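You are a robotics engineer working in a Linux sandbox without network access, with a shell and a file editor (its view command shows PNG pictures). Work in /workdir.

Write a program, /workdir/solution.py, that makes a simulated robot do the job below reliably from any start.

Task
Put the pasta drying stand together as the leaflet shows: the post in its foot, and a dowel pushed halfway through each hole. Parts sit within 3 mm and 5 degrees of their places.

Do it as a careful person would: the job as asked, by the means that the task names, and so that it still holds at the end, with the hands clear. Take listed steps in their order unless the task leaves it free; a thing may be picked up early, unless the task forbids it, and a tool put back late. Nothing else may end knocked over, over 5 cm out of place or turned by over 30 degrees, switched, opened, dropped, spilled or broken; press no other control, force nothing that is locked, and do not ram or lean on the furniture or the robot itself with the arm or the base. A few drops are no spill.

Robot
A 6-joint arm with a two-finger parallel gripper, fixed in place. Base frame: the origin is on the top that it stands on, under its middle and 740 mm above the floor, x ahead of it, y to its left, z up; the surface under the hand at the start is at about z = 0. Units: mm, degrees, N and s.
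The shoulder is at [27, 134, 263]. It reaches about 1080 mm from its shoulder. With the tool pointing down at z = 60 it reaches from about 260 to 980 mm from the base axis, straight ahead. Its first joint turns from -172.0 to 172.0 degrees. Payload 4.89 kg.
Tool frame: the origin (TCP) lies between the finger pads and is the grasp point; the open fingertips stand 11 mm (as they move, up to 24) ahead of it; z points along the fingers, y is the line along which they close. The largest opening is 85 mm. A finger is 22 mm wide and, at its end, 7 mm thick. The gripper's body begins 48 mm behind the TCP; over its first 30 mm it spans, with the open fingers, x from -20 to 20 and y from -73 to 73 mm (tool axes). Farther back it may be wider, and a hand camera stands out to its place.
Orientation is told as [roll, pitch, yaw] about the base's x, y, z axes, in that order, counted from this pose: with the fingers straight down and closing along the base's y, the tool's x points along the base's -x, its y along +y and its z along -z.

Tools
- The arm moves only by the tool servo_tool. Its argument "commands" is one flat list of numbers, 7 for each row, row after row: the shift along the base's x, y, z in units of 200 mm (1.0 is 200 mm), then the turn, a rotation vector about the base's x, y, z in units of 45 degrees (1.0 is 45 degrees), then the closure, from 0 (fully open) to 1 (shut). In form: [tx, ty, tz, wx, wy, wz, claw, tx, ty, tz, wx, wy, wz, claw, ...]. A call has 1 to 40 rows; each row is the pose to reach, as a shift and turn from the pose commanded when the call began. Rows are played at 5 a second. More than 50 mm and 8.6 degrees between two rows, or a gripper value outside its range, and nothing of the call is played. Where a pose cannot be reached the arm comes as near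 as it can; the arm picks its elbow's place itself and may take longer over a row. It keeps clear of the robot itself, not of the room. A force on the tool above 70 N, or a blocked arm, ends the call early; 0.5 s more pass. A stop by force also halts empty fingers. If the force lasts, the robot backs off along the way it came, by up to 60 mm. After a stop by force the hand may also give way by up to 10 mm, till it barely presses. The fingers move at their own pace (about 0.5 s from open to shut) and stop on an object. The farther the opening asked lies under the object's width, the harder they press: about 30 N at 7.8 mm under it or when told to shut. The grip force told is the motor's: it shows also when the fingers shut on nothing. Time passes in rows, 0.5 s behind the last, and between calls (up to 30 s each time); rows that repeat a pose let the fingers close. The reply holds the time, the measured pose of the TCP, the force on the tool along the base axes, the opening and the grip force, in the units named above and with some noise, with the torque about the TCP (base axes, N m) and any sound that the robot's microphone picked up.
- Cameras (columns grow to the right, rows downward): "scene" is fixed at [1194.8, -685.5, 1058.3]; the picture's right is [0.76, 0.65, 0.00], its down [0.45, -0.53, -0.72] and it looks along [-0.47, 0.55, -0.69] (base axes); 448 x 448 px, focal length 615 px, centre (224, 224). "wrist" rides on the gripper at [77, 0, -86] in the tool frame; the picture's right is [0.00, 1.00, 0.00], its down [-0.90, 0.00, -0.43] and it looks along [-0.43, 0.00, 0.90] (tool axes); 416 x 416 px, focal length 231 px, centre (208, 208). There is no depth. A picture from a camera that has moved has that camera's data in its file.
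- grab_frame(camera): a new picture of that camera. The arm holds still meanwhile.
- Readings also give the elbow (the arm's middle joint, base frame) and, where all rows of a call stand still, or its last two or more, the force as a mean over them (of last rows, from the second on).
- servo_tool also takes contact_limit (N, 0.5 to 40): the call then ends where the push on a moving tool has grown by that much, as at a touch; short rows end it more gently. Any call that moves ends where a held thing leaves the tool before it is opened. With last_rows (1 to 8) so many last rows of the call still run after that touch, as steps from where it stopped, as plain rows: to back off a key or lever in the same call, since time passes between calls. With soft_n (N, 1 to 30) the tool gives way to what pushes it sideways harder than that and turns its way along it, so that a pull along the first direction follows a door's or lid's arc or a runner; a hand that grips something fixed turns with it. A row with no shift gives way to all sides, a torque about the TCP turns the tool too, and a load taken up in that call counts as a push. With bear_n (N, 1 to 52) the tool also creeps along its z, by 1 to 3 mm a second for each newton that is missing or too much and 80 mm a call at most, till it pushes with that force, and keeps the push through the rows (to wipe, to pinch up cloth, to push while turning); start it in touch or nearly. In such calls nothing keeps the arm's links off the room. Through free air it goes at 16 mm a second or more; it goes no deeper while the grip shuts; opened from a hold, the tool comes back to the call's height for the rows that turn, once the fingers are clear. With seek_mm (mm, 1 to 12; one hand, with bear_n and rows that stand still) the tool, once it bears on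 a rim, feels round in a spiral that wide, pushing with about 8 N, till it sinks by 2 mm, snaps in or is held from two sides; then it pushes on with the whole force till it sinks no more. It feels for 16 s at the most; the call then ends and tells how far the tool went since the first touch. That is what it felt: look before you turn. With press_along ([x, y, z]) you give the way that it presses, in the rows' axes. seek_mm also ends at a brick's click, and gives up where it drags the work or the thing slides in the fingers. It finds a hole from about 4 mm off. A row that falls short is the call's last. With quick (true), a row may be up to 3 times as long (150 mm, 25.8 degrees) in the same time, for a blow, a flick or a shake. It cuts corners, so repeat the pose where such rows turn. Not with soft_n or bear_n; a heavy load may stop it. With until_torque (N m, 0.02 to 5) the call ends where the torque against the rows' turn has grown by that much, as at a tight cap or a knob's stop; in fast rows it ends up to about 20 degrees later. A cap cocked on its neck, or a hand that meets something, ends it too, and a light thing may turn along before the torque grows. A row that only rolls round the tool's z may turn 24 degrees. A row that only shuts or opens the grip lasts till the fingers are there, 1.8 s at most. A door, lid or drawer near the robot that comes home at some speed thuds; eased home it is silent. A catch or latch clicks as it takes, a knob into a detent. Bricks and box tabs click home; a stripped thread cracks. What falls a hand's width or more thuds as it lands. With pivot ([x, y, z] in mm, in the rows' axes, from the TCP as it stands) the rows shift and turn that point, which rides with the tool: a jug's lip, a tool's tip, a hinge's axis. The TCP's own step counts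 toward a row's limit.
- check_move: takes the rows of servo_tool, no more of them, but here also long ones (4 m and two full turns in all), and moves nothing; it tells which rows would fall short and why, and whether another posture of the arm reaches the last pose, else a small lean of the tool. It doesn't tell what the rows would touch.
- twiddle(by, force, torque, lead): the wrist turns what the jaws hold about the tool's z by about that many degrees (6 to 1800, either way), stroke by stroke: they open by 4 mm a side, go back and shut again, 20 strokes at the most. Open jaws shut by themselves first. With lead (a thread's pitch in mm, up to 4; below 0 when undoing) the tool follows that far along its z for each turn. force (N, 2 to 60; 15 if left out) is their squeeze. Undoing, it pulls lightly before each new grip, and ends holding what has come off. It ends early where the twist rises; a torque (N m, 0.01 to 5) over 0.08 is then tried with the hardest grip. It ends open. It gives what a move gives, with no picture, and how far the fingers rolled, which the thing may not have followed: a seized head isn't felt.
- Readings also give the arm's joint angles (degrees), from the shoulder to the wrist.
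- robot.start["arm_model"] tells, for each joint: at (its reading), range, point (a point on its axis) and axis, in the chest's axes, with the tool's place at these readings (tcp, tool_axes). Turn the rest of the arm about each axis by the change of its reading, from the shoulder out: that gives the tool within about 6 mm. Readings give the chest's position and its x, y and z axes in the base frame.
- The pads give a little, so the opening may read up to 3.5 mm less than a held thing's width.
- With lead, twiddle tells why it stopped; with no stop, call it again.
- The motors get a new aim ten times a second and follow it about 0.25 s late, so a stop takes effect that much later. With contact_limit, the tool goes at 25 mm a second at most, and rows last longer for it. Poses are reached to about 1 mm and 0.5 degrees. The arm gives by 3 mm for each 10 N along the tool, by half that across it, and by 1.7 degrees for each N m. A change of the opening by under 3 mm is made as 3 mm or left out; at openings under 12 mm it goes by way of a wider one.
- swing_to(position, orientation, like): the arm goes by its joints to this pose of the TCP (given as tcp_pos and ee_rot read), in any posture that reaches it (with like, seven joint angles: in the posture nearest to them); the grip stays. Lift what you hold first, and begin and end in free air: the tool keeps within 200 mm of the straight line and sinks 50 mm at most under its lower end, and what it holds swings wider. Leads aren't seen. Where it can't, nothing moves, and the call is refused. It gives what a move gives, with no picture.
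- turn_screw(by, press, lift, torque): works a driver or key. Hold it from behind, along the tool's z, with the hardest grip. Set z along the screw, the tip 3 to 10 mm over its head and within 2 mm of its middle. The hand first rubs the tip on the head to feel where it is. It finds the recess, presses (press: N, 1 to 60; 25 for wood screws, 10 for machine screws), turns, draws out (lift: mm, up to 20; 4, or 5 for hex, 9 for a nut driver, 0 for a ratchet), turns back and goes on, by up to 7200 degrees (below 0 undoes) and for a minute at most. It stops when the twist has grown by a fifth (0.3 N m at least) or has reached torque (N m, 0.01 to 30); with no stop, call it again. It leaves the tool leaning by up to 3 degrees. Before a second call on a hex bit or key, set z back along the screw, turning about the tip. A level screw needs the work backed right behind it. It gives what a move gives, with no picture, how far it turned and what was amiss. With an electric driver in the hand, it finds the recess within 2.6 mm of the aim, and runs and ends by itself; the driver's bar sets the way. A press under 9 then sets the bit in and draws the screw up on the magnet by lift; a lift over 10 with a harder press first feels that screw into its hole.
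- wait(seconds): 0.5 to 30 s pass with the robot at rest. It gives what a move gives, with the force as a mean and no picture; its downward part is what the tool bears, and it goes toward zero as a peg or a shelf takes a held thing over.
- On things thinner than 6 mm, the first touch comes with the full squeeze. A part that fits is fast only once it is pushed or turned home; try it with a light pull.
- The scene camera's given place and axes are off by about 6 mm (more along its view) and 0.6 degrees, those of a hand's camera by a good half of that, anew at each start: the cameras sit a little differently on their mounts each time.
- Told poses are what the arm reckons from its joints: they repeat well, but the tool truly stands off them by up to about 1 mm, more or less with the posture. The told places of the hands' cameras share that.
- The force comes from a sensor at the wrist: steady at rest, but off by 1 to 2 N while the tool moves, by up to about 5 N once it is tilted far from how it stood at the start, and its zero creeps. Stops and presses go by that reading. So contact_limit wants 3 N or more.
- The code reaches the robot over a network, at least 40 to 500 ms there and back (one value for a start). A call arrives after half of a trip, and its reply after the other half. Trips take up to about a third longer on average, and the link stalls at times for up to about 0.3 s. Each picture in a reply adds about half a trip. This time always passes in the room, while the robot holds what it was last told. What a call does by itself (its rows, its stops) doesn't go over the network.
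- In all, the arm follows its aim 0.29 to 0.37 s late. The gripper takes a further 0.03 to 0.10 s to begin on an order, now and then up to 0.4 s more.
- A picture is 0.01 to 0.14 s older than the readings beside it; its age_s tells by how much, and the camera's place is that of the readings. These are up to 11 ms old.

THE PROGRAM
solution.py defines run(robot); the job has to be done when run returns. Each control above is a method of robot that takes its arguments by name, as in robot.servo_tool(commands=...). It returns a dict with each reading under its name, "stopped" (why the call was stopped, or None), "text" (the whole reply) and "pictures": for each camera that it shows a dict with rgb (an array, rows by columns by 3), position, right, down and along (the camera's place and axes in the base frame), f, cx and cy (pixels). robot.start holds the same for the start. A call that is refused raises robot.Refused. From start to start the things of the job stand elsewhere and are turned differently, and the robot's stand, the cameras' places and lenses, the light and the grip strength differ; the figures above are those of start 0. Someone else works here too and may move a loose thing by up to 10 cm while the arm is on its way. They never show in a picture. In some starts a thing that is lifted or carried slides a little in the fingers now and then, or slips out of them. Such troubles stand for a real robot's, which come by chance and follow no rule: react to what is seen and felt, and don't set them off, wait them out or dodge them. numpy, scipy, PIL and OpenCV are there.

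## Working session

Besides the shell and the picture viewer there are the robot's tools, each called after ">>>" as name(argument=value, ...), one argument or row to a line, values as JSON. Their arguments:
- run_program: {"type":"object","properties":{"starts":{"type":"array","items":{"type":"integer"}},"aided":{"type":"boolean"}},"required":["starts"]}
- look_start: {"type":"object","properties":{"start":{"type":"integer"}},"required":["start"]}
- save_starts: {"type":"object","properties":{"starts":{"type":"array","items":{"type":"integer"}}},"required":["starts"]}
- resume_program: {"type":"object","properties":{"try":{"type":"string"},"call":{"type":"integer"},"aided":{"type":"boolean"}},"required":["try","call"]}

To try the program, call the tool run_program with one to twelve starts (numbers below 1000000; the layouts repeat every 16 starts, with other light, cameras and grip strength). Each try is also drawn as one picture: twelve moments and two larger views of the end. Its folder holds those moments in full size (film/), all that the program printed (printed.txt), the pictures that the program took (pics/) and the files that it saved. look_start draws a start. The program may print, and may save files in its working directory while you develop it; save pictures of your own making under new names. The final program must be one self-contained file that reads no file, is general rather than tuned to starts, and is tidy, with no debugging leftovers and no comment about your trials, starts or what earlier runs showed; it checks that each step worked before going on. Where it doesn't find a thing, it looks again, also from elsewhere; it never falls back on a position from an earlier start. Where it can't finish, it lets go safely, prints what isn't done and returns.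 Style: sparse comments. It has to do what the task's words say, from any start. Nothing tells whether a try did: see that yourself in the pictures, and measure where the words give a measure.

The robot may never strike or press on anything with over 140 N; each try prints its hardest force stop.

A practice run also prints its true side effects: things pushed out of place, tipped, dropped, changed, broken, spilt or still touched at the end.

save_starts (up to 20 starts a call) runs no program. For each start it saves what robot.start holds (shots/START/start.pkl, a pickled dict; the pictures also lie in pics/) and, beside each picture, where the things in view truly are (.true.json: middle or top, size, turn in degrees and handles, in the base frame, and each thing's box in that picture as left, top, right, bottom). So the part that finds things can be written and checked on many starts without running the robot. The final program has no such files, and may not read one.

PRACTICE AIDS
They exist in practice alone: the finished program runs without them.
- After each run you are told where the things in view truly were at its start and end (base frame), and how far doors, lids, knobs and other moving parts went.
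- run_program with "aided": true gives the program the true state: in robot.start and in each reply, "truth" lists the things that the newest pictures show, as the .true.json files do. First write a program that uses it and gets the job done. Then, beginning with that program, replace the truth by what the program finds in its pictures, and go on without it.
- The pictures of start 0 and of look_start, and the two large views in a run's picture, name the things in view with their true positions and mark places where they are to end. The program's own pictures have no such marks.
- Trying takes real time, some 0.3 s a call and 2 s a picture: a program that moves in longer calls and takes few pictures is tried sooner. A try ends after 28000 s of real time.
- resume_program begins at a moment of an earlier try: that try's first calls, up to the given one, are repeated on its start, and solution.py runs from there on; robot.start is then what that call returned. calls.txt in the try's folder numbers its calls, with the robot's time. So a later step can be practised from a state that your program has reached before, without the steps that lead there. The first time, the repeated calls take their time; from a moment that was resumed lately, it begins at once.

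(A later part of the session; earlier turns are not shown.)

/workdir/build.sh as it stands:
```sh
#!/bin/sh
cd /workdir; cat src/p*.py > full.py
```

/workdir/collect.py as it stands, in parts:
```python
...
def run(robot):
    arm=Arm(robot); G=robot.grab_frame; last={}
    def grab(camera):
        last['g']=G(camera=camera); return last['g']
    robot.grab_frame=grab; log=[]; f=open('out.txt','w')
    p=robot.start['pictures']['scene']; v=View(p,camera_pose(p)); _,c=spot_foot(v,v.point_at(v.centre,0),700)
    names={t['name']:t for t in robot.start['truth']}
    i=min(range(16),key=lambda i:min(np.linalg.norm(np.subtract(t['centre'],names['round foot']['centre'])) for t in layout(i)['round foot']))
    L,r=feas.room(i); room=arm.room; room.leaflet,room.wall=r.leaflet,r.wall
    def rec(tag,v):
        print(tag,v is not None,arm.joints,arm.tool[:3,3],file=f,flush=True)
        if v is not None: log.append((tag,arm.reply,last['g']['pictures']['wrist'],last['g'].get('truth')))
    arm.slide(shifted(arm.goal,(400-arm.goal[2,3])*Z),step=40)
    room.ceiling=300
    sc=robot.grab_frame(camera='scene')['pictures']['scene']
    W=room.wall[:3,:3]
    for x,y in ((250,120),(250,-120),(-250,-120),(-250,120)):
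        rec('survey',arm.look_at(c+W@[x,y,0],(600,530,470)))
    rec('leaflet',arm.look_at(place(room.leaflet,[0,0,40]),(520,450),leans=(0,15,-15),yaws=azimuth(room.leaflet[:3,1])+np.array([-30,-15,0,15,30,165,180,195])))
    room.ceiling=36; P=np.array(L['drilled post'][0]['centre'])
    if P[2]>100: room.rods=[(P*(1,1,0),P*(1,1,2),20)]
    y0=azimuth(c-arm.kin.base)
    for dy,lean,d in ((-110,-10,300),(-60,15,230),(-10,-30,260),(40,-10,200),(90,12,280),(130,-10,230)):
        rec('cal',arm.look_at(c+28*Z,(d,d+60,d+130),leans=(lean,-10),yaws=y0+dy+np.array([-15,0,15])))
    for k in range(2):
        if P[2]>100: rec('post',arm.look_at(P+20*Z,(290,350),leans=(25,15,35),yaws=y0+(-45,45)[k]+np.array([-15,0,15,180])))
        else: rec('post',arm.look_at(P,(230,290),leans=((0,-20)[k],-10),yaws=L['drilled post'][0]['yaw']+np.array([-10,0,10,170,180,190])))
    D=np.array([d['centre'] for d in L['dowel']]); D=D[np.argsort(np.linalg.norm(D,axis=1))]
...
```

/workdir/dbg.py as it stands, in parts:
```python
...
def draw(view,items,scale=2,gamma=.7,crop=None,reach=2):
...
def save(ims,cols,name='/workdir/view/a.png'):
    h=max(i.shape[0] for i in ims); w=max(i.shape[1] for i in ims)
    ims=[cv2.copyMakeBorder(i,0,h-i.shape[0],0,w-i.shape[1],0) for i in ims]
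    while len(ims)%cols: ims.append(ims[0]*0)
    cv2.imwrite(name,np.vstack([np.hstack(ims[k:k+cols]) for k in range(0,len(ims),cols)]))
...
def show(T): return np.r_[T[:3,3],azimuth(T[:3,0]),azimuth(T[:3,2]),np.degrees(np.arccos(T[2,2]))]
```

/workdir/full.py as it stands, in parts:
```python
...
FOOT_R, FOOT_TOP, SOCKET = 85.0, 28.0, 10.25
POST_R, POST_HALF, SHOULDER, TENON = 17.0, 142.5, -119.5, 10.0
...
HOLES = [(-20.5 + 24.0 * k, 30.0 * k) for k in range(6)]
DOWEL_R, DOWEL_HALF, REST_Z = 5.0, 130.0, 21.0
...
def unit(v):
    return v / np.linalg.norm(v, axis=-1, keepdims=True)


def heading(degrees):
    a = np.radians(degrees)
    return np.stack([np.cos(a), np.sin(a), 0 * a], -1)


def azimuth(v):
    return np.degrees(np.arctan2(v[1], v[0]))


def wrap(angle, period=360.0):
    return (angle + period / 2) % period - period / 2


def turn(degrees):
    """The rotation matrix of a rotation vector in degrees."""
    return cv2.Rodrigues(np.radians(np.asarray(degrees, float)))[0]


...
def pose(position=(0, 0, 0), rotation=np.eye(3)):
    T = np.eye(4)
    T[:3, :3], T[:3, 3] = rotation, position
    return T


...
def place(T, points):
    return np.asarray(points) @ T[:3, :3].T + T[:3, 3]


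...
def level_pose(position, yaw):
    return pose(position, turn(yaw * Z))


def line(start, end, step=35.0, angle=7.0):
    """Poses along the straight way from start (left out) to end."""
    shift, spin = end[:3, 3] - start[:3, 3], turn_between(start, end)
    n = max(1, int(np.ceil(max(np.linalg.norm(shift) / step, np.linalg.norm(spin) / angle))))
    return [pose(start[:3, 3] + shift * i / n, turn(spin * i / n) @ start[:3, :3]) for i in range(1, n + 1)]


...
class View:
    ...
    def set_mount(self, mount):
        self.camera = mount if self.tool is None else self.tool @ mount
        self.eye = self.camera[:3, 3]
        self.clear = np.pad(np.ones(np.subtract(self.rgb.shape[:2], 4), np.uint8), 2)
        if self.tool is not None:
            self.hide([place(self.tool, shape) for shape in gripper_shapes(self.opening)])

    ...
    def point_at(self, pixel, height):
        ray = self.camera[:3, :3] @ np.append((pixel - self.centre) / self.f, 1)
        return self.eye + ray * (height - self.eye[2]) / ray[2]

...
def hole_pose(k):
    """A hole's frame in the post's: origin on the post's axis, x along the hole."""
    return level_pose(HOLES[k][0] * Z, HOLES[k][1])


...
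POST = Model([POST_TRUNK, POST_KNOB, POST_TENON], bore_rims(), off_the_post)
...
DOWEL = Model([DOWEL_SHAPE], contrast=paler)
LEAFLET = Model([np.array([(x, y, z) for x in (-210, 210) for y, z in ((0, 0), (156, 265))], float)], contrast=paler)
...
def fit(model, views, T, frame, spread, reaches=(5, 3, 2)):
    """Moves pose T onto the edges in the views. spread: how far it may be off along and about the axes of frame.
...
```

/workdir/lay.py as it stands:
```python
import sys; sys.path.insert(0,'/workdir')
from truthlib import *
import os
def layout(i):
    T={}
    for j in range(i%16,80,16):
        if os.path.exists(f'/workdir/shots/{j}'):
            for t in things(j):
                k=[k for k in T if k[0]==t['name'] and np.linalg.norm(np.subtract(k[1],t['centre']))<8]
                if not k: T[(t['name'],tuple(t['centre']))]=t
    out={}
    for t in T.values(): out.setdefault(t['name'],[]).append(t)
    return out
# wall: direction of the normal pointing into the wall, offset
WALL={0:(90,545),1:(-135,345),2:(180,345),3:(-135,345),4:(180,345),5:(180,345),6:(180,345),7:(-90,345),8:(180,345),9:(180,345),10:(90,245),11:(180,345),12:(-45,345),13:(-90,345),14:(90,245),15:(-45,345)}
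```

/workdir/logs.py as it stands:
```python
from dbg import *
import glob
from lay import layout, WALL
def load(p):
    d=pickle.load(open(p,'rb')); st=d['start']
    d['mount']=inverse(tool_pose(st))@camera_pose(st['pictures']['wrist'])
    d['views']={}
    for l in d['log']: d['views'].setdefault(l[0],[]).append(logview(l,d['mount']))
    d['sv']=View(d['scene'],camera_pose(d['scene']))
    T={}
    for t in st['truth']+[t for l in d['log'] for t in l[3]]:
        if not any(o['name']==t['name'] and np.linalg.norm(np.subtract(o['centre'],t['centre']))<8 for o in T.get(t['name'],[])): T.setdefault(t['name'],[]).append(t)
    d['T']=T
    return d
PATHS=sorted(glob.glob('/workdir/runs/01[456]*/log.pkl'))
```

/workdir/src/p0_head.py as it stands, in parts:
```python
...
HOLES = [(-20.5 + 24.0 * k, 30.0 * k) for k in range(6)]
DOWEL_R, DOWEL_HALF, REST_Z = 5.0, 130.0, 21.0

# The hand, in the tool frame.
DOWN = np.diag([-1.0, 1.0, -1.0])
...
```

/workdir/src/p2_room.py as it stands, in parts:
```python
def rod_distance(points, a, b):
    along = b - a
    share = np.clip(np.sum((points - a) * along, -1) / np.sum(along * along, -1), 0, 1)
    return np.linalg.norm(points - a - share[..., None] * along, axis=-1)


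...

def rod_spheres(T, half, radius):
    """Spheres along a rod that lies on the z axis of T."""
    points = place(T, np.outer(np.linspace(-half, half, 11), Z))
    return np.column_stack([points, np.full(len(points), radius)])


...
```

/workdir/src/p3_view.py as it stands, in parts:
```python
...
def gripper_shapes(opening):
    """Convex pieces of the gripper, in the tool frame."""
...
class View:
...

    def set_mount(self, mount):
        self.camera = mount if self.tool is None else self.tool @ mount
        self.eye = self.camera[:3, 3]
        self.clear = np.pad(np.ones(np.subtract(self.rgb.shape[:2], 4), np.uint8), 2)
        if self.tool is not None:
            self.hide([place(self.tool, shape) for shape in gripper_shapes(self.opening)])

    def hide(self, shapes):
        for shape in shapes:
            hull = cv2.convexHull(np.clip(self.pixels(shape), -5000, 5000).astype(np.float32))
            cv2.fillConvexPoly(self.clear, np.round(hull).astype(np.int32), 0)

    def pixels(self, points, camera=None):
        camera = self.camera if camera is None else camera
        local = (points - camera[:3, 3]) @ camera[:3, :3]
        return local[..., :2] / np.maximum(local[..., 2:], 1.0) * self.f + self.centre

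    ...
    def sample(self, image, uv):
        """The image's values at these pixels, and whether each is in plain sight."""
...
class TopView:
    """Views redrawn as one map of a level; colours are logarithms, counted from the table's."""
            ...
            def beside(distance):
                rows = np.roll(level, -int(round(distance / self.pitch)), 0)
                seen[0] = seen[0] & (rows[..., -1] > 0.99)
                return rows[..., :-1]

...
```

View /workdir/view/a.png

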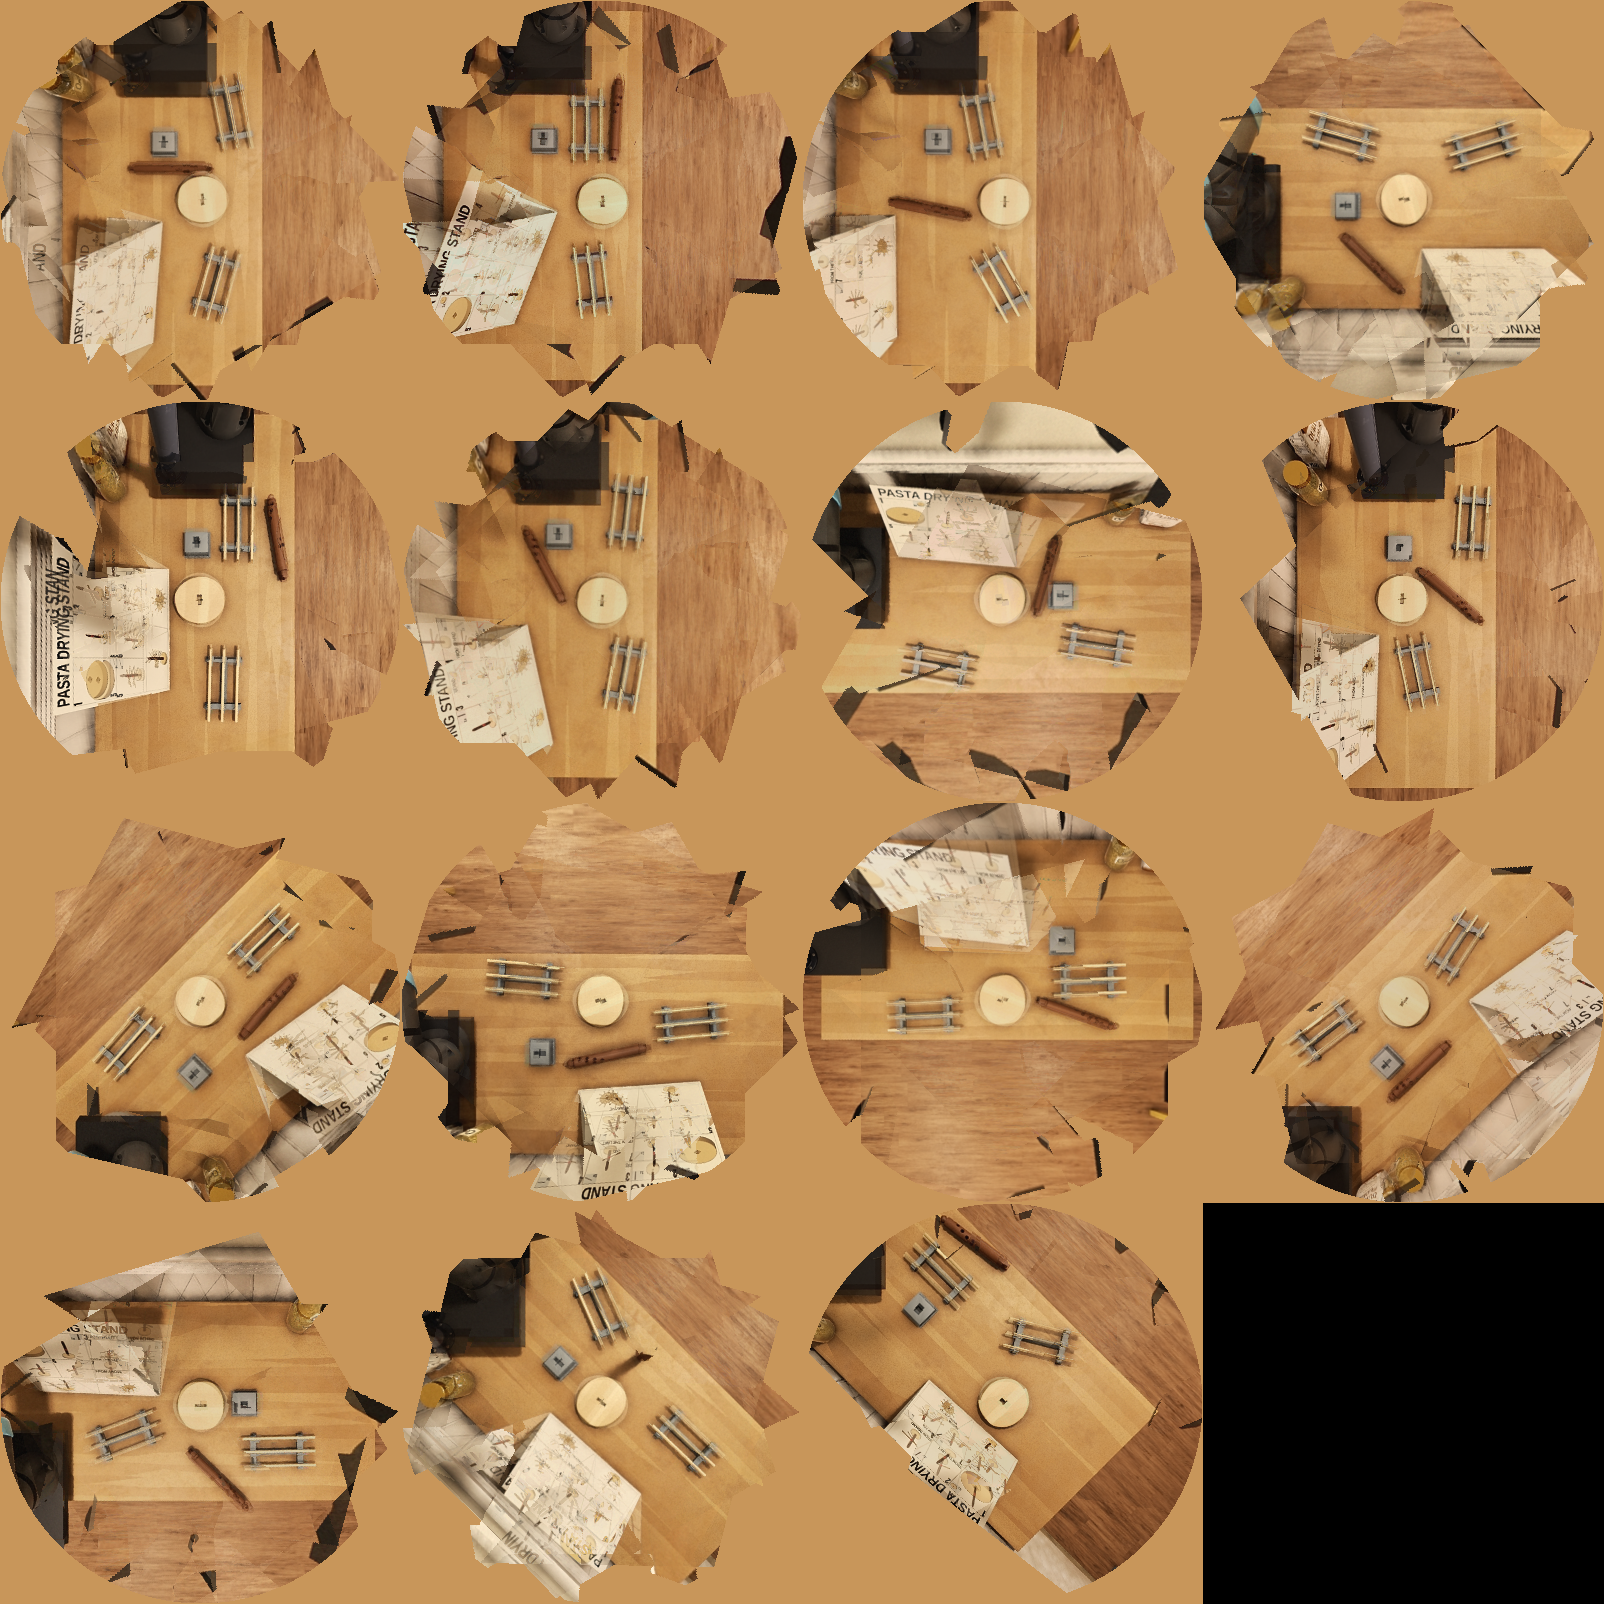

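```bash
cd /workdir; python3 - <<'E'
from logs import *
ims=[]
for p in (PATHS[1],PATHS[6],PATHS[7]):
    d=load(p); m,m2,F=pickle.load(open(p.replace('log.pkl','cal.pkl'),'rb'))
    v=d['views']['survey'][1]
    for mm in (m,m2):
        v.set_mount(mm); ims.append(draw(v,[],2,.5,(0,200,416,416)))
save(ims,2)
E
```

```text
(no output)
```

View /workdir/view/a.png

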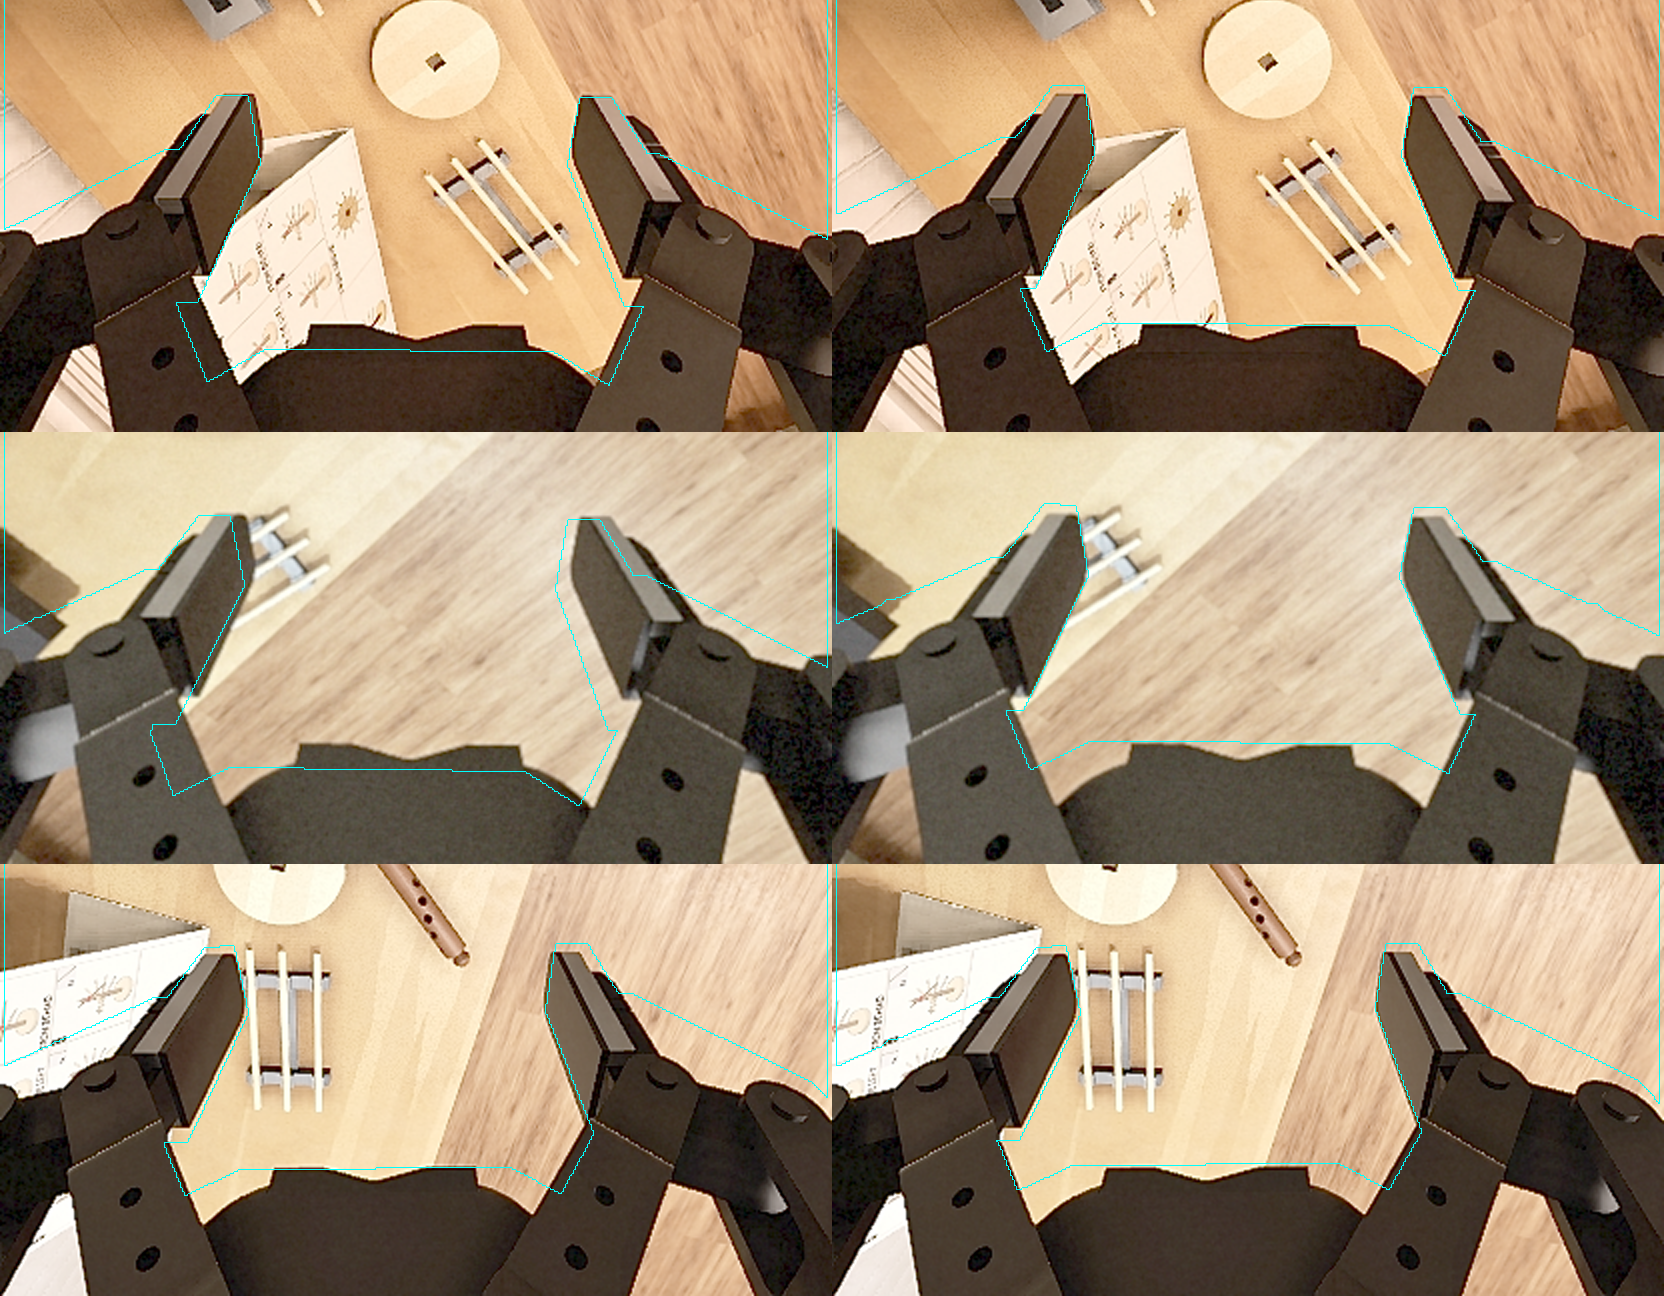

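```bash
cd /workdir; python3 - <<'E'
s=open('src/p3_view.py').read()
s=s.replace('''    def set_mount(self, mount):''','''    def set_mount(self, mount, margin=0):''')
s=s.replace('''            self.hide([place(self.tool, shape) for shape in gripper_shapes(self.opening)])

    def hide(self, shapes):
        for shape in shapes:
            hull = cv2.convexHull(np.clip(self.pixels(shape), -5000, 5000).astype(np.float32))
            cv2.fillConvexPoly(self.clear, np.round(hull).astype(np.int32), 0)
''','''            self.hide([place(self.tool, shape) for shape in gripper_shapes(self.opening)], margin)

    def hide(self, shapes, margin=0):
        for shape in shapes:
            hull = cv2.convexHull(np.clip(self.pixels(shape), -5000, 5000).round().astype(np.int32))
            cv2.fillConvexPoly(self.clear, hull, 0)
            cv2.polylines(self.clear, [hull], True, 0, 2 * margin + 1)
''')
open('src/p3_view.py','w').write(s)
E
cat > src/p4_find.py <<'E'


def ramp(values, low, high):
    return np.clip((values - low) / (high - low), 0, 1)


def paleness(colour):
    return colour @ np.float32([0, 0.4, 0.6])


def redness(colour):
    return colour @ np.float32([1, -1.6, 0.45])


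def lying(middle, yaw):
    """The pose of a level rod."""
    return pose(middle, turn(yaw * Z) @ turn(90 * Y))


def spot_foot(views, middle, half):
    """(score, middle) of the best pale disc."""
    top = TopView(views, middle, half, 3.0, FOOT_TOP)
    pale = cv2.GaussianBlur(paleness(top.colour), (0, 0), 1)
    score = np.zeros(pale.shape, np.float32)
    for way in heading(np.arange(0, 360, 12.0)):
        (core, a), (inner, b), (outer, c) = (
            [np.roll(image, np.round(-way[1::-1] * radius / top.pitch).astype(int), (0, 1)) for image in (pale, top.seen)]
            for radius in (45, FOOT_R - 8, FOOT_R + 8))
        score += np.where(a & b & c, np.clip((np.minimum(inner, core + 0.1) - outer) / 0.2, -1, 1), 0.2) / 30
    value, row, column = next(top.peaks(score, 0, 1))
    return value, top.points[row, column] * (1, 1, 0)


def spot_socket(views, middle):
    """The foot's pose, turned like the dark square in its middle."""
    def contrast(yaw):
        corners = middle + FOOT_TOP * Z + 11.5 * heading(yaw + np.arange(45, 360, 90.0))
        sides = middle + FOOT_TOP * Z + 12.5 * heading(yaw + np.arange(0, 360, 90.0))
        return sum(np.sum(paleness(view.sample(view.log, view.pixels(points))[0])) * sign
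                   for view in views for points, sign in ((sides, 1), (corners, -1)))

    return level_pose(middle, max(np.arange(0, 90, 3.0), key=contrast))


def spot_dowels(views, middle, half, height=REST_Z):
    """(score, pose) of thin pale bars over the table."""
    top = TopView(views, middle, half, 2.5, height)
    channels = np.dstack([paleness(top.colour), top.colour @ np.float32([1, 0, -1])])

    def respond(beside):
        core, left, right = beside(0), beside(12.5), beside(-12.5)
        wood = ramp(np.maximum(np.maximum(left, right), beside(22))[..., 1], -0.35, -0.15)
        return wood * ramp(core[..., 0] - np.maximum(left, right)[..., 0], 0.0, 0.22) * ramp(core[..., 0], -0.25, 0.0)

    return [(score, lying(at, yaw)) for score, at, yaw in top.bars(channels, respond, 2 * DOWEL_HALF, 25, 30, 12)]


def spot_post(views, middle, half):
    """Likely poses of the post, lying or standing, either way round."""
    def post_colour(top):
        colour = cv2.GaussianBlur(top.colour, (0, 0), 1)
        return ramp(redness(colour), 0.0, 0.25) * ramp(-colour[..., 1], 0.2, 0.7)

    def respond(beside):
        return np.minimum(beside(8), beside(-8))[..., 0] - np.maximum(beside(36), beside(-36))[..., 0]

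    top = TopView(views, middle, half, 4.0, POST_R)
    bars = top.bars(post_colour(top), respond, 2 * POST_HALF - 10, 30, 40, 2, np.arange(0, 180, 3.0))
    votes = sum(post_colour(TopView([view], middle, half, 4.0, z)) for view in views for z in (40, 90, 140, 190, 240))
    peaks = top.peaks(votes - cv2.GaussianBlur(votes, (0, 0), 8), 40, 2)
    return ([lying(at, yaw + flip) for _, at, yaw in bars for flip in (0, 180)]
            + [pose(top.points[row, column] + (POST_HALF - POST_R) * Z) for _, row, column in peaks])


def spot_holes(views, T):
    """(darkness, pose): the post turned about its axis so that its holes fall on the dark spots."""
    def darkness(roll):
        total = 0.0
        for view, k, side in itertools.product(views, range(len(HOLES)), (1, -1)):
            H = T @ level_pose((0, 0, 0), roll) @ hole_pose(k)
            spots = place(H, [(16 * side, 0, z) for z in (0, -11, 11)])
            facing = unit(view.eye - spots[0]) @ H[:3, 0] * side
            log, seen = view.sample(view.log, view.pixels(spots))
            total += seen.all() * ramp(facing, 0.3, 0.6) * np.clip(log[1:, 0].min() - log[0, 0], -0.5, 0.5)
        return total

    best = max(np.arange(0, 180, 4.0), key=darkness)
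    return darkness(best), T @ level_pose((0, 0, 0), best)


def spot_leaflet(views, middle, half):
    """Likely poses of the leaflet: the middle of its lower edge, with the card on the side of y."""
    top = TopView(views, middle, half, 5.0, 0.0)
    channels = np.dstack([top.colour @ np.float32([-1, 0, 1]), top.colour[..., 2]])

    def respond(beside):
        card, table = np.minimum(beside(10), beside(20)), np.minimum(beside(-10), beside(-20))
        return ramp(np.minimum(*np.moveaxis(card - table, -1, 0)), 0.05, 0.35) * ramp(card[..., 0], 0.1, 0.3)

    return [level_pose(at, yaw) for _, at, yaw in top.bars(channels, respond, 420, 60, 60, 5, np.arange(0, 360, 3.0))]


def spot_wall(views, middle, leaflet):
    """The table's edge behind the leaflet, as a pose with y into the wall."""
    top = TopView(views, middle, 800, 5.0, 0.0)
    colour = cv2.GaussianBlur(top.colour, (0, 0), 1)
    table = (redness(colour) < 0.1) & (colour[..., 1] - colour[..., 2] > -0.2) & (colour[..., 1] > -1.2)
    inner = cv2.erode(top.seen.astype(np.uint8), np.ones((7, 7), np.uint8)) > 0
    slope = np.stack(np.gradient(table.astype(float))[::-1], -1)[inner]
    offsets = (top.points - middle)[inner]

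    def profile(yaw):
        out = heading(yaw + 90)
        return np.convolve(np.bincount((offsets @ out / 5 + 170).astype(int), -slope @ out[:2], 340), [1, 1, 1], "same")

    yaw = max(azimuth(leaflet[:3, 0]) + np.arange(-35, 36), key=lambda yaw: np.sum(profile(yaw) ** 4))
    depths, edge = (np.arange(340) - 169.5) * 5, profile(yaw)
    rear = np.max((place(leaflet, [(-210, 192, 0), (210, 192, 0)]) - middle) @ heading(yaw + 90))
    edge[depths < rear - 25] = 0
    return level_pose(middle + heading(yaw + 90) * (depths[np.argmax(edge)] if edge.max() > 12 else rear), yaw)
E
./build.sh; cat > t_sv.py <<'E'
from logs import *
import time
for p in PATHS:
    d=load(p); V=d['views']['survey']; t=time.time(); T=d['T']
    m,m2,F=pickle.load(open(p.replace('log.pkl','cal.pkl'),'rb')); c=F[:3,3]*(1,1,0)
    for v in V: v.set_mount(m,14)
    print('== L',d['layout'],'socket',wrap(azimuth(spot_socket(V,c)[:3,0])-T['round foot'][0]['yaw'],90).round())
    lt=T['leaflet'][0]; LT=level_pose([*lt['centre'][:2],0],lt['yaw'])@pose((0,-96,0))
    R=[fit(LEAFLET,V,L,L,(40,15,.1,.1,.1,4),(14,7,4,2)) for L in spot_leaflet(V,c,750)]
    print('  leaflet',[(round(s,2),int(np.linalg.norm((L-LT)[:3,3]))) for L,s in R],round(time.time()-t,1))
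    L=max(R,key=lambda r:r[1])[0]; W=spot_wall(V,c,L); a,o=WALL[d['layout']]
    print('  wall',wrap(azimuth(W[:3,1])-a).round(1),(W[:3,3]@heading(a)-o).round(),round(time.time()-t,1))
    P=np.array(T['drilled post'][0]['centre']); R=[]
    for Q in spot_post(V,c,750):
        fr=level_pose(Q[:3,3],azimuth(Q[:3,2])); R.append(fit(POST,V,Q,fr,(15,10,1,.5,.5,3),(6,3,2)))
    print('  post',[(round(s,2),int(np.linalg.norm(Q[:3,3]-P)),round(spot_holes(V,Q)[0],1)) for Q,s in R],round(time.time()-t,1))
    D=np.array([x['centre'] for x in T['dowel']])
    print('  dowels',[(round(s,2),int(np.linalg.norm(D-Q[:3,3],axis=1).min())) for s,Q in spot_dowels(V,c,750)][:9],round(time.time()-t,1),flush=True)
E
python3 t_sv.py 2>&1 | sed 's/np.float[0-9]*//g'
```

```text
== L 4 socket 0.0
  leaflet [(0.9, 2), (0.43, 460), (0.55, 341), (0.41, 521), (0.63, 400)] 0.9
  wall -0.3 27.0 0.9
  post [(0.65, 2, (6.5)), (0.63, 4, (0.0)), (0.51, 52, (0.2)), (0.41, 44, (4.9)), (0.16, 129, (-0.1)), (0.1, 139, (-0.0))] 3.1
  dowels [(0.97, 3), (0.96, 4), (0.92, 4), (0.88, 24), (0.82, 2), (0.8, 7), (0.78, 34), (0.77, 6), (0.76, 33)] 4.8
== L 5 socket 0.0
  leaflet [(0.82, 3), (0.69, 58), (0.51, 64), (0.26, 180), (0.24, 160)] 0.9
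  wall -0.3 -63.0 1.0
  post [(0.49, 3, (6.0)), (0.51, 5, (2.5)), (0.35, 50, (3.7)), (0.43, 45, (1.3)), (0.32, 188, (-0.1)), (0.26, 213, (0.2))] 3.1
  dowels [(0.99, 1), (0.93, 4), (0.91, 23), (0.87, 2), (0.85, 3), (0.84, 6), (0.83, 2), (0.74, 40), (0.73, 56)] 4.6
== L 6 socket -2.0
  leaflet [(0.93, 4), (0.43, 475), (0.45, 51), (0.45, 400), (0.52, 519)] 0.9
  wall -0.4 2.0 0.9
  post [(0.69, 4, (-0.1)), (0.67, 2, (6.1)), (0.63, 31, (5.2)), (0.54, 46, (4.4)), (0.11, 485, (0.0)), (0.1, 433, (0.0))] 3.0
  dowels [(0.98, 4), (0.92, 5), (0.91, 7), (0.84, 4), (0.83, 4), (0.8, 32), (0.77, 36), (0.77, 36), (0.75, 26)] 4.6
== L 7 socket 1.0
  leaflet [(0.9, 1), (0.3, 484), (0.31, 477), (0.69, 66), (0.28, 361)] 0.9
  wall 0.6 6.0 1.0
  post [(0.63, 1, (-0.2)), (0.63, 2, (7.0)), (0.5, 59, (6.2)), (0.46, 65, (-0.6)), (0.09, 215, (0.4)), (0.12, 177, (-0.0))] 3.0
  dowels [(0.97, 5), (0.95, 7), (0.92, 2), (0.81, 37), (0.8, 5), (0.8, 7), (0.78, 42), (0.75, 4), (0.73, 33)] 4.5
== L 8 socket -1.0
  leaflet [(0.93, 3), (0.31, 307), (0.27, 284), (0.19, 196), (0.27, 277)] 0.9
  wall -0.0 -68.0 1.0
  post [(0.53, 2, (4.1)), (0.57, 3, (0.0)), (0.49, 40, (-0.6)), (0.39, 39, (-0.1)), (0.34, 194, (0.7)), (0.12, 352, (0.1))] 3.0
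  dowels [(0.99, 3), (0.93, 5), (0.89, 3), (0.86, 9), (0.85, 38), (0.82, 3), (0.78, 58), (0.72, 28), (0.71, 26)] 4.7
== L 9 socket -2.0
  leaflet [(0.91, 4), (0.5, 99), (0.61, 63), (0.47, 527), (0.35, 506)] 0.8
  wall -0.1 154.0 0.9
  post [(0.71, 1, (7.1)), (0.67, 1, (-0.1)), (0.59, 75, (4.5)), (0.45, 69, (-0.1)), (0.19, 153, (0.0)), (0.14, 316, (0.0))] 2.9
  dowels [(0.96, 3), (0.94, 4), (0.92, 3), (0.91, 5), (0.82, 4), (0.81, 4), (0.79, 52), (0.78, 50), (0.77, 33)] 4.5
== L 10 socket -1.0
  leaflet [(0.63, 17), (0.23, 532), (0.41, 316), (0.44, 519), (0.2, 283)] 0.8
  wall -0.2 -6.0 0.9
  post [(0.55, 17, (-0.4)), (0.61, 8, (3.3)), (0.2, 498, (-0.1)), (0.36, 507, (-0.1)), (0.12, 131, (0.2)), (0.16, 148, (0.1))] 3.0
  dowels [(0.93, 2), (0.82, 1), (0.79, 1), (0.79, 2), (0.71, 45), (0.7, 31), (0.69, 65), (0.68, 3), (0.67, 35)] 4.5
== L 11 socket -1.0
  leaflet [(0.71, 2), (0.45, 65), (0.52, 1036), (0.49, 521), (0.4, 134)] 0.8
  wall 0.0 10.0 0.9
  post [(0.56, 12, (0.8)), (0.59, 9, (-0.1)), (0.41, 119, (0.7)), (0.45, 122, (1.4)), (0.13, 277, (0.1)), (0.12, 298, (0.0))] 2.9
  dowels [(0.98, 1), (0.96, 4), (0.94, 1), (0.92, 5), (0.84, 3), (0.82, 2), (0.75, 51), (0.74, 32), (0.74, 31)] 4.6
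== L 12 socket 0.0
  leaflet [(0.76, 1), (0.27, 213), (0.4, 239), (0.35, 437), (0.6, 96)] 0.9
  wall -0.0 84.0 0.9
  post [(0.63, 1, (7.7)), (0.68, 1, (-0.2)), (0.45, 47, (5.2)), (0.54, 40, (-0.0)), (0.16, 135, (-0.0)), (0.2, 138, (0.4))] 3.0
  dowels [(0.98, 2), (0.96, 3), (0.86, 1), (0.85, 1), (0.83, 3), (0.82, 3), (0.81, 37), (0.8, 40), (0.76, 31)] 4.5
== L 13 socket 1.0
  leaflet [(1.0, 5), (0.54, 63), (0.47, 65), (0.51, 437), (0.56, 111)] 0.8
  wall 0.2 21.0 0.9
  post [(0.71, 2, (-0.2)), (0.71, 1, (8.0)), (0.55, 47, (-0.3)), (0.56, 45, (4.6)), (0.18, 177, (0.2)), (0.15, 144, (-0.1))] 2.9
  dowels [(0.98, 3), (0.97, 2), (0.92, 6), (0.89, 6), (0.81, 5), (0.8, 2), (0.79, 34), (0.77, 31), (0.77, 50)] 4.4
== L 14 socket 1.0
  leaflet [(0.53, 340), (0.54, 308), (0.37, 163), (0.53, 336), (0.39, 495)] 0.9
  wall 179.7 -684.0 0.9
  post [(0.49, 38, (4.5)), (0.49, 50, (6.0)), (0.6, 1, (-0.0)), (0.6, 1, (6.8)), (0.3, 136, (0.0)), (0.26, 164, (0.2))] 3.0
  dowels [(0.98, 2), (0.98, 2), (0.89, 4), (0.88, 4), (0.82, 4), (0.82, 3), (0.79, 38), (0.78, 34), (0.77, 31)] 4.6
== L 15 socket -1.0
  leaflet [(0.96, 2), (0.48, 550), (0.36, 621), (0.44, 471), (0.68, 66)] 0.8
  wall -0.1 12.0 0.9
  post [(0.28, 507, (0.2)), (0.35, 510, (0.2)), (0.66, 0, (-0.0)), (0.62, 0, (7.6)), (0.18, 154, (0.1)), (0.13, 153, (-0.0))] 2.9
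  dowels [(0.98, 2), (0.97, 2), (0.88, 1), (0.83, 3), (0.83, 3), (0.82, 2), (0.75, 33), (0.75, 38), (0.73, 29)] 4.5
== L 0 socket 1.0
  leaflet [(0.99, 2), (0.39, 596), (0.42, 526), (0.33, 356), (0.35, 399)] 0.9
  wall 0.7 -65.0 0.9
  post [(0.62, 0, (0.1)), (0.58, 0, (3.5)), (0.0, 925, (0.0)), (0.0, 925, (0.0)), (0.25, 174, (0.0)), (0.17, 583, (0.2))] 2.9
  dowels [(0.95, 2), (0.95, 2), (0.9, 2), (0.84, 6), (0.82, 2), (0.82, 2), (0.77, 34), (0.76, 53), (0.75, 30)] 4.4
== L 1 socket 0.0
  leaflet [(0.76, 2), (0.55, 65), (0.57, 63), (0.34, 266), (0.23, 241)] 0.8
  wall 0.2 110.0 0.9
  post [(0.0, 859, (0.0)), (0.0, 859, (0.0)), (0.0, 879, (0.0)), (0.0, 879, (0.0)), (0.98, 3, (1.2)), (0.97, 3, (1.2))] 2.7
  dowels [(0.96, 6), (0.96, 8), (0.95, 1), (0.9, 12), (0.81, 5), (0.81, 10), (0.78, 49), (0.77, 32), (0.76, 54)] 4.2
== L 3 socket -2.0
  leaflet [(0.98, 1), (0.62, 763), (0.55, 70), (0.53, 613), (0.61, 654)] 0.9
  wall -0.2 11.0 0.9
  post [(0.49, 7, (1.9)), (0.7, 11, (0.3)), (0.4, 49, (1.1)), (0.48, 29, (1.7)), (0.21, 633, (0.1)), (0.32, 594, (0.0))] 2.9
  dowels [(0.98, 3), (0.97, 2), (0.89, 3), (0.86, 4), (0.83, 2), (0.83, 5), (0.75, 36), (0.73, 46), (0.73, 44)] 4.4
```

```bash
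cd /workdir; cat > t_wall.py <<'E'
from logs import *
ims=[]
for p in PATHS:
    d=load(p); V=d['views']['survey']; T=d['T']
    m,m2,F=pickle.load(open(p.replace('log.pkl','cal.pkl'),'rb')); c=F[:3,3]*(1,1,0)
    for v in V: v.set_mount(m,14)
    lt=T['leaflet'][0]; L=level_pose([*lt['centre'][:2],0],lt['yaw'])@pose((0,-96,0))
    W=spot_wall(V,c,L); a,o=WALL[d['layout']]
    print(d['layout'],wrap(azimuth(W[:3,1])-a).round(1),(W[:3,3]@heading(a)-o).round())
    top=TopView(V,c,800,5.,0); colour=cv2.GaussianBlur(top.colour,(0,0),1)
    table = (redness(colour) < 0.1) & (colour[..., 1] - colour[..., 2] > -0.2) & (colour[..., 1] > -1.2)
    im=np.clip(np.exp(top.colour)*[200,150,90],0,255)[:,:,::-1].astype(np.uint8).copy(); im[table]=im[table]//2+np.uint8([0,100,0]); im[~top.seen]=0
    px=lambda q:tuple(((q-c)[:2]/5+top.n).astype(int))
    cv2.line(im,px(place(W,[-800,0,0])),px(place(W,[800,0,0])),(0,0,255),1)
    ims.append(im[::-1])
save(ims,5)
E
python3 t_wall.py
```

```text
4 0.0 32.0
5 0.0 -63.0
6 0.0 1.0
7 0.0 -24.0
8 0.0 -68.0
9 0.0 154.0
10 0.0 -6.0
11 0.0 10.0
12 0.0 84.0
13 0.0 26.0
14 0.0 -99.0
15 0.0 12.0
0 0.0 -60.0
1 0.0 105.0
3 0.0 16.0
```

View /workdir/view/a.png

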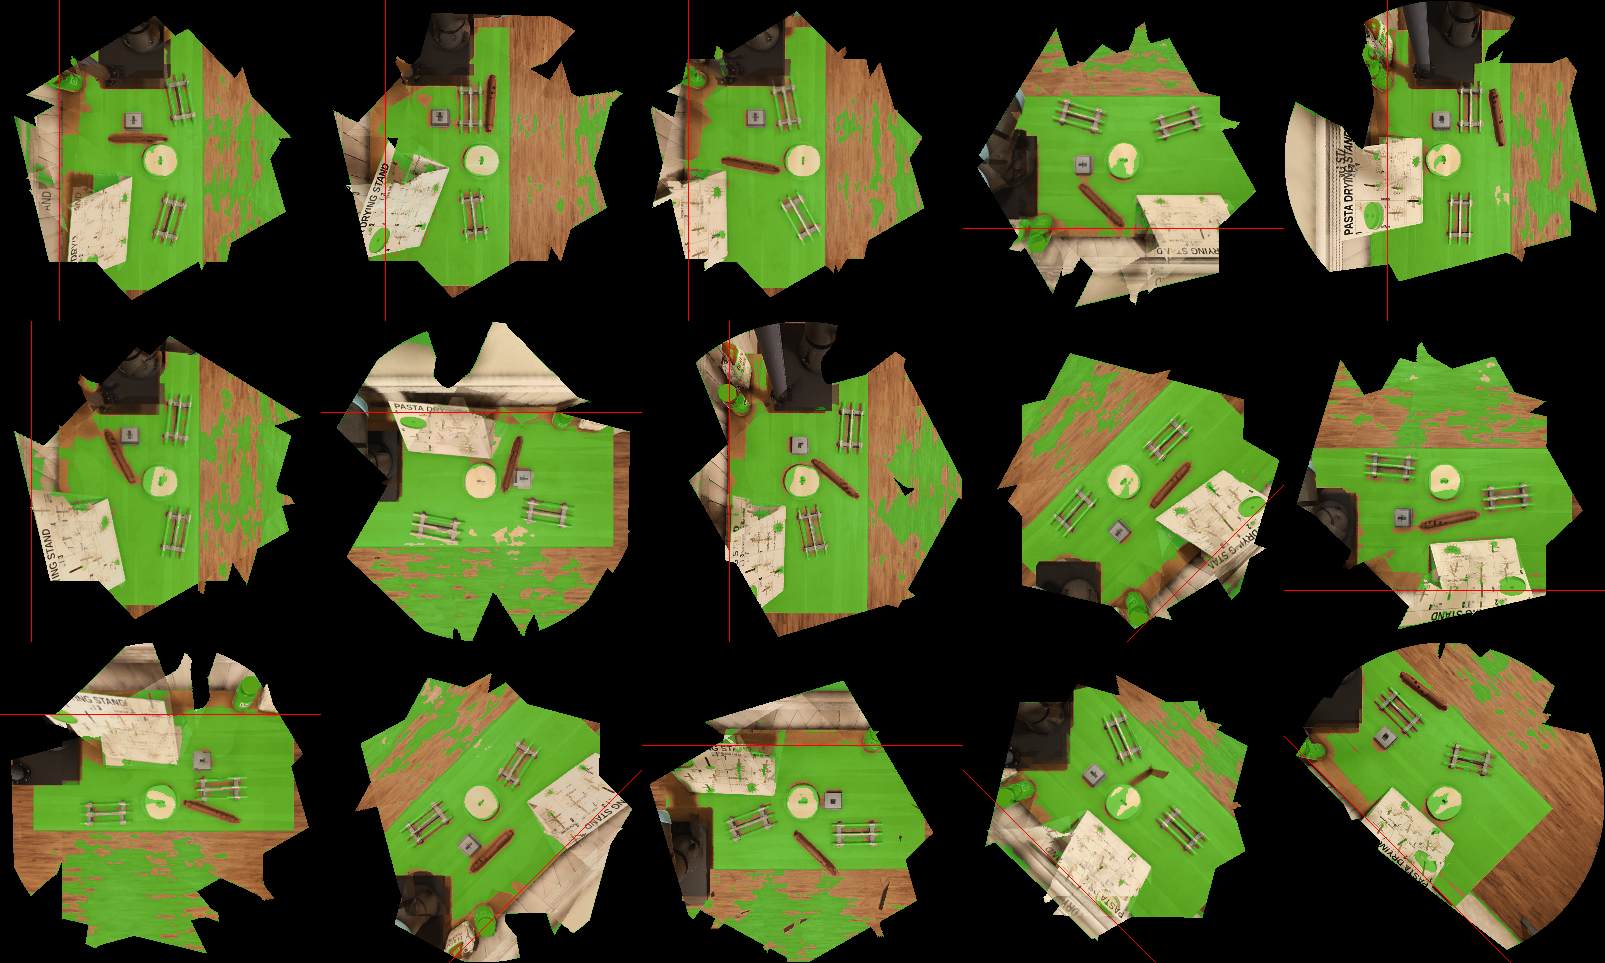

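```bash
cd /workdir; python3 - <<'E'
s=open('src/p4_find.py').read()
a=s.index('def spot_wall')
s=s[:a]+'''def spot_wall(views, middle, leaflet):
    """The wall behind the leaflet, found by the table's front edge, as a pose with y into it."""
    top = TopView(views, middle, 800, 5.0, 0.0)
    floor = cv2.GaussianBlur(redness(top.colour) - 0.3 * top.colour[..., 1], (0, 0), 1)
    inner = cv2.erode(top.seen.astype(np.uint8), np.ones((7, 7), np.uint8)) > 0
    slope, offsets = np.stack(np.gradient(floor)[::-1], -1)[inner], (top.points - middle)[inner]
    edges = []
    for yaw in azimuth(leaflet[:3, 0]) + np.arange(-35, 36):
        out = heading(yaw - 90)
        steps = np.bincount(np.clip(offsets @ out / 5, 0, 99).astype(int), np.clip(slope @ out[:2], -0.025, 0.025), 100)
        steps = np.convolve(steps[20:99], [1, 1, 1], "same")
        edges.append((steps.max(), 5 * np.argmax(steps) + 102.5, yaw))
    _, distance, yaw = max(edges)
    return level_pose(middle + heading(yaw + 90) * (TABLE_DEPTH - distance), yaw)
'''
s=s.replace('''    return [(score, lying(at, yaw)) for score, at, yaw in top.bars(channels, respond, 2 * DOWEL_HALF, 25, 30, 12)]
''','''    found = []
    for score, at, yaw in top.bars(channels, respond, 2 * DOWEL_HALF, 25, 30, 16):
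        if score > 0.55 and all(rod_distance(at, *rod_ends(T, DOWEL_HALF)) > 18 for T in found):
            found.append(lying(at, yaw))
    return found
''').replace('"""(score, pose) of thin pale bars over the table."""','"""Poses of thin pale bars over the table, the likeliest first."""')
open('src/p4_find.py','w').write(s)
s=open('src/p0_head.py').read()
s=s.replace('''DOWEL_R, DOWEL_HALF, REST_Z = 5.0, 130.0, 21.0
''','''DOWEL_R, DOWEL_HALF, REST_Z = 5.0, 130.0, 21.0
TABLE_DEPTH = 700.0
''')
open('src/p0_head.py','w').write(s)
s=open('src/p2_room.py').read()
s=s.replace('''def rod_spheres(''','''def rod_ends(T, half):
    return place(T, [-half * Z, half * Z])


def rod_spheres(''')
s=s.replace('points = place(T, np.outer(np.linspace(-half, half, 11), Z))','points = np.linspace(*rod_ends(T, half), 11)')
open('src/p2_room.py','w').write(s)
E
./build.sh; python3 t_wall.py; cat > t_cl.py <<'E'
from logs import *
import time
ims=[]
for p in PATHS:
    d=load(p); V=d['views']['survey']; t=time.time(); T=d['T']
    m,m2,F=pickle.load(open(p.replace('log.pkl','cal.pkl'),'rb')); c=F[:3,3]*(1,1,0)
    for vs in d['views'].values():
        for v in vs: v.set_mount(m2,3)
    D=np.array([x['centre'] for x in T['dowel']])
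    print('== L',d['layout'],[int(np.linalg.norm(D-Q[:3,3],axis=1).min()) for Q in spot_dowels(V,c,750)])
    P=np.array(T['drilled post'][0]['centre']); PV=d['views']['post']; R=[]
    for Q in spot_post(PV,P*(1,1,0)+[20,-20,0],300):
        fr=level_pose(Q[:3,3],azimuth(Q[:3,2])); Q,s=fit(POST,PV,Q,fr,(15,10,1,.5,.5,3),(10,5,3)); h,Q=spot_holes(PV,Q); R.append((h,s,Q))
    h,s,Q=max(R,key=lambda r:r[0]+10*r[1])
    Q,s=fit(POST,PV,Q,Q,(3,3,3,1,1,5),(4,3,2))
    print('  post',[(round(s,2),int(np.linalg.norm(Q[:3,3]-P)),round(h,1)) for h,s,Q in R],Q[:3,3]-P,round(s,2),show(Q)[3:])
    ims.append(draw(PV[0],[(POST,Q)],1.0))
    for v in d['views']['rest']:
        out=[]
        for Q in spot_dowels([v],v.point_at(v.centre-[0,85],21),260):
            Q,s=fit(DOWEL,[v],Q,level_pose(Q[:3,3],azimuth(Q[:3,2])),(8,4,.1,.1,.1,2),(5,3,2)); j=np.linalg.norm(D-Q[:3,3],axis=1).argmin()
            out.append((round(s,2),*((D[j]-Q[:3,3])@Q[:3,:3])[1:].round(1)))
        print('  rest',out)
save(ims,4)
E
python3 t_cl.py 2>&1 | sed 's/np.float[0-9]*//g'
```

```text
4 0.0 17.0
5 0.0 22.0
6 0.0 20.0
7 0.0 16.0
8 0.0 17.0
9 0.0 19.0
10 0.0 19.0
11 0.0 20.0
12 0.0 14.0
13 -1.0 21.0
14 0.0 21.0
15 -1.0 17.0
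0 0.0 15.0
1 0.0 20.0
3 0.0 16.0
== L 4 [3, 4, 2, 23, 2, 1]
  post [(0.0, 274, (0.0)), (0.0, 274, (0.0)), (0.46, 17, (-0.3)), (0.45, 16, (-0.1)), (0.39, 128, (0.1)), (0.06, 148, (0.1))] [13.29  1.89 -5.83] 0.5 [-90.13 179.88  89.91]
  rest [(1.0, (-0.5), (0.3)), (1.0, (0.5), (0.3)), (0.96, (0.8), (0.1))]
  rest [(0.99, (0.5), (-0.2)), (0.92, (-0.3), (-0.3)), (0.98, (0.8), (0.1))]
== L 5 [2, 4, 11, 2, 3, 2]
Traceback (most recent call last):
  File "/workdir/t_cl.py", line 13, in <module>
    fr=level_pose(Q[:3,3],azimuth(Q[:3,2])); Q,s=fit(POST,PV,Q,fr,(15,10,1,.5,.5,3),(10,5,3)); h,Q=spot_holes(PV,Q); R.append((h,s,Q))
                                                 ~~~^^^^^^^^^^^^^^^^^^^^^^^^^^^^^^^^^^^^^^^^^
  File "/workdir/full.py", line 640, in fit
    found = [model.edges(view, moved(x), reach) for view in views]
             ~~~~~~~~~~~^^^^^^^^^^^^^^^^^^^^^^^
  File "/workdir/full.py", line 572, in edges
    points, normals = self.outline(view, T)
                      ~~~~~~~~~~~~^^^^^^^^^
  File "/workdir/full.py", line 562, in outline
    normal = unit(sides[np.searchsorted(lengths, at, "right") - 1][:, ::-1] * (1, -1) + 1e-9)
                  ~~~~~^^^^^^^^^^^^^^^^^^^^^^^^^^^^^^^^^^^^^^^^^^^
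IndexError: index 1 is out of bounds for axis 0 with size 1
```

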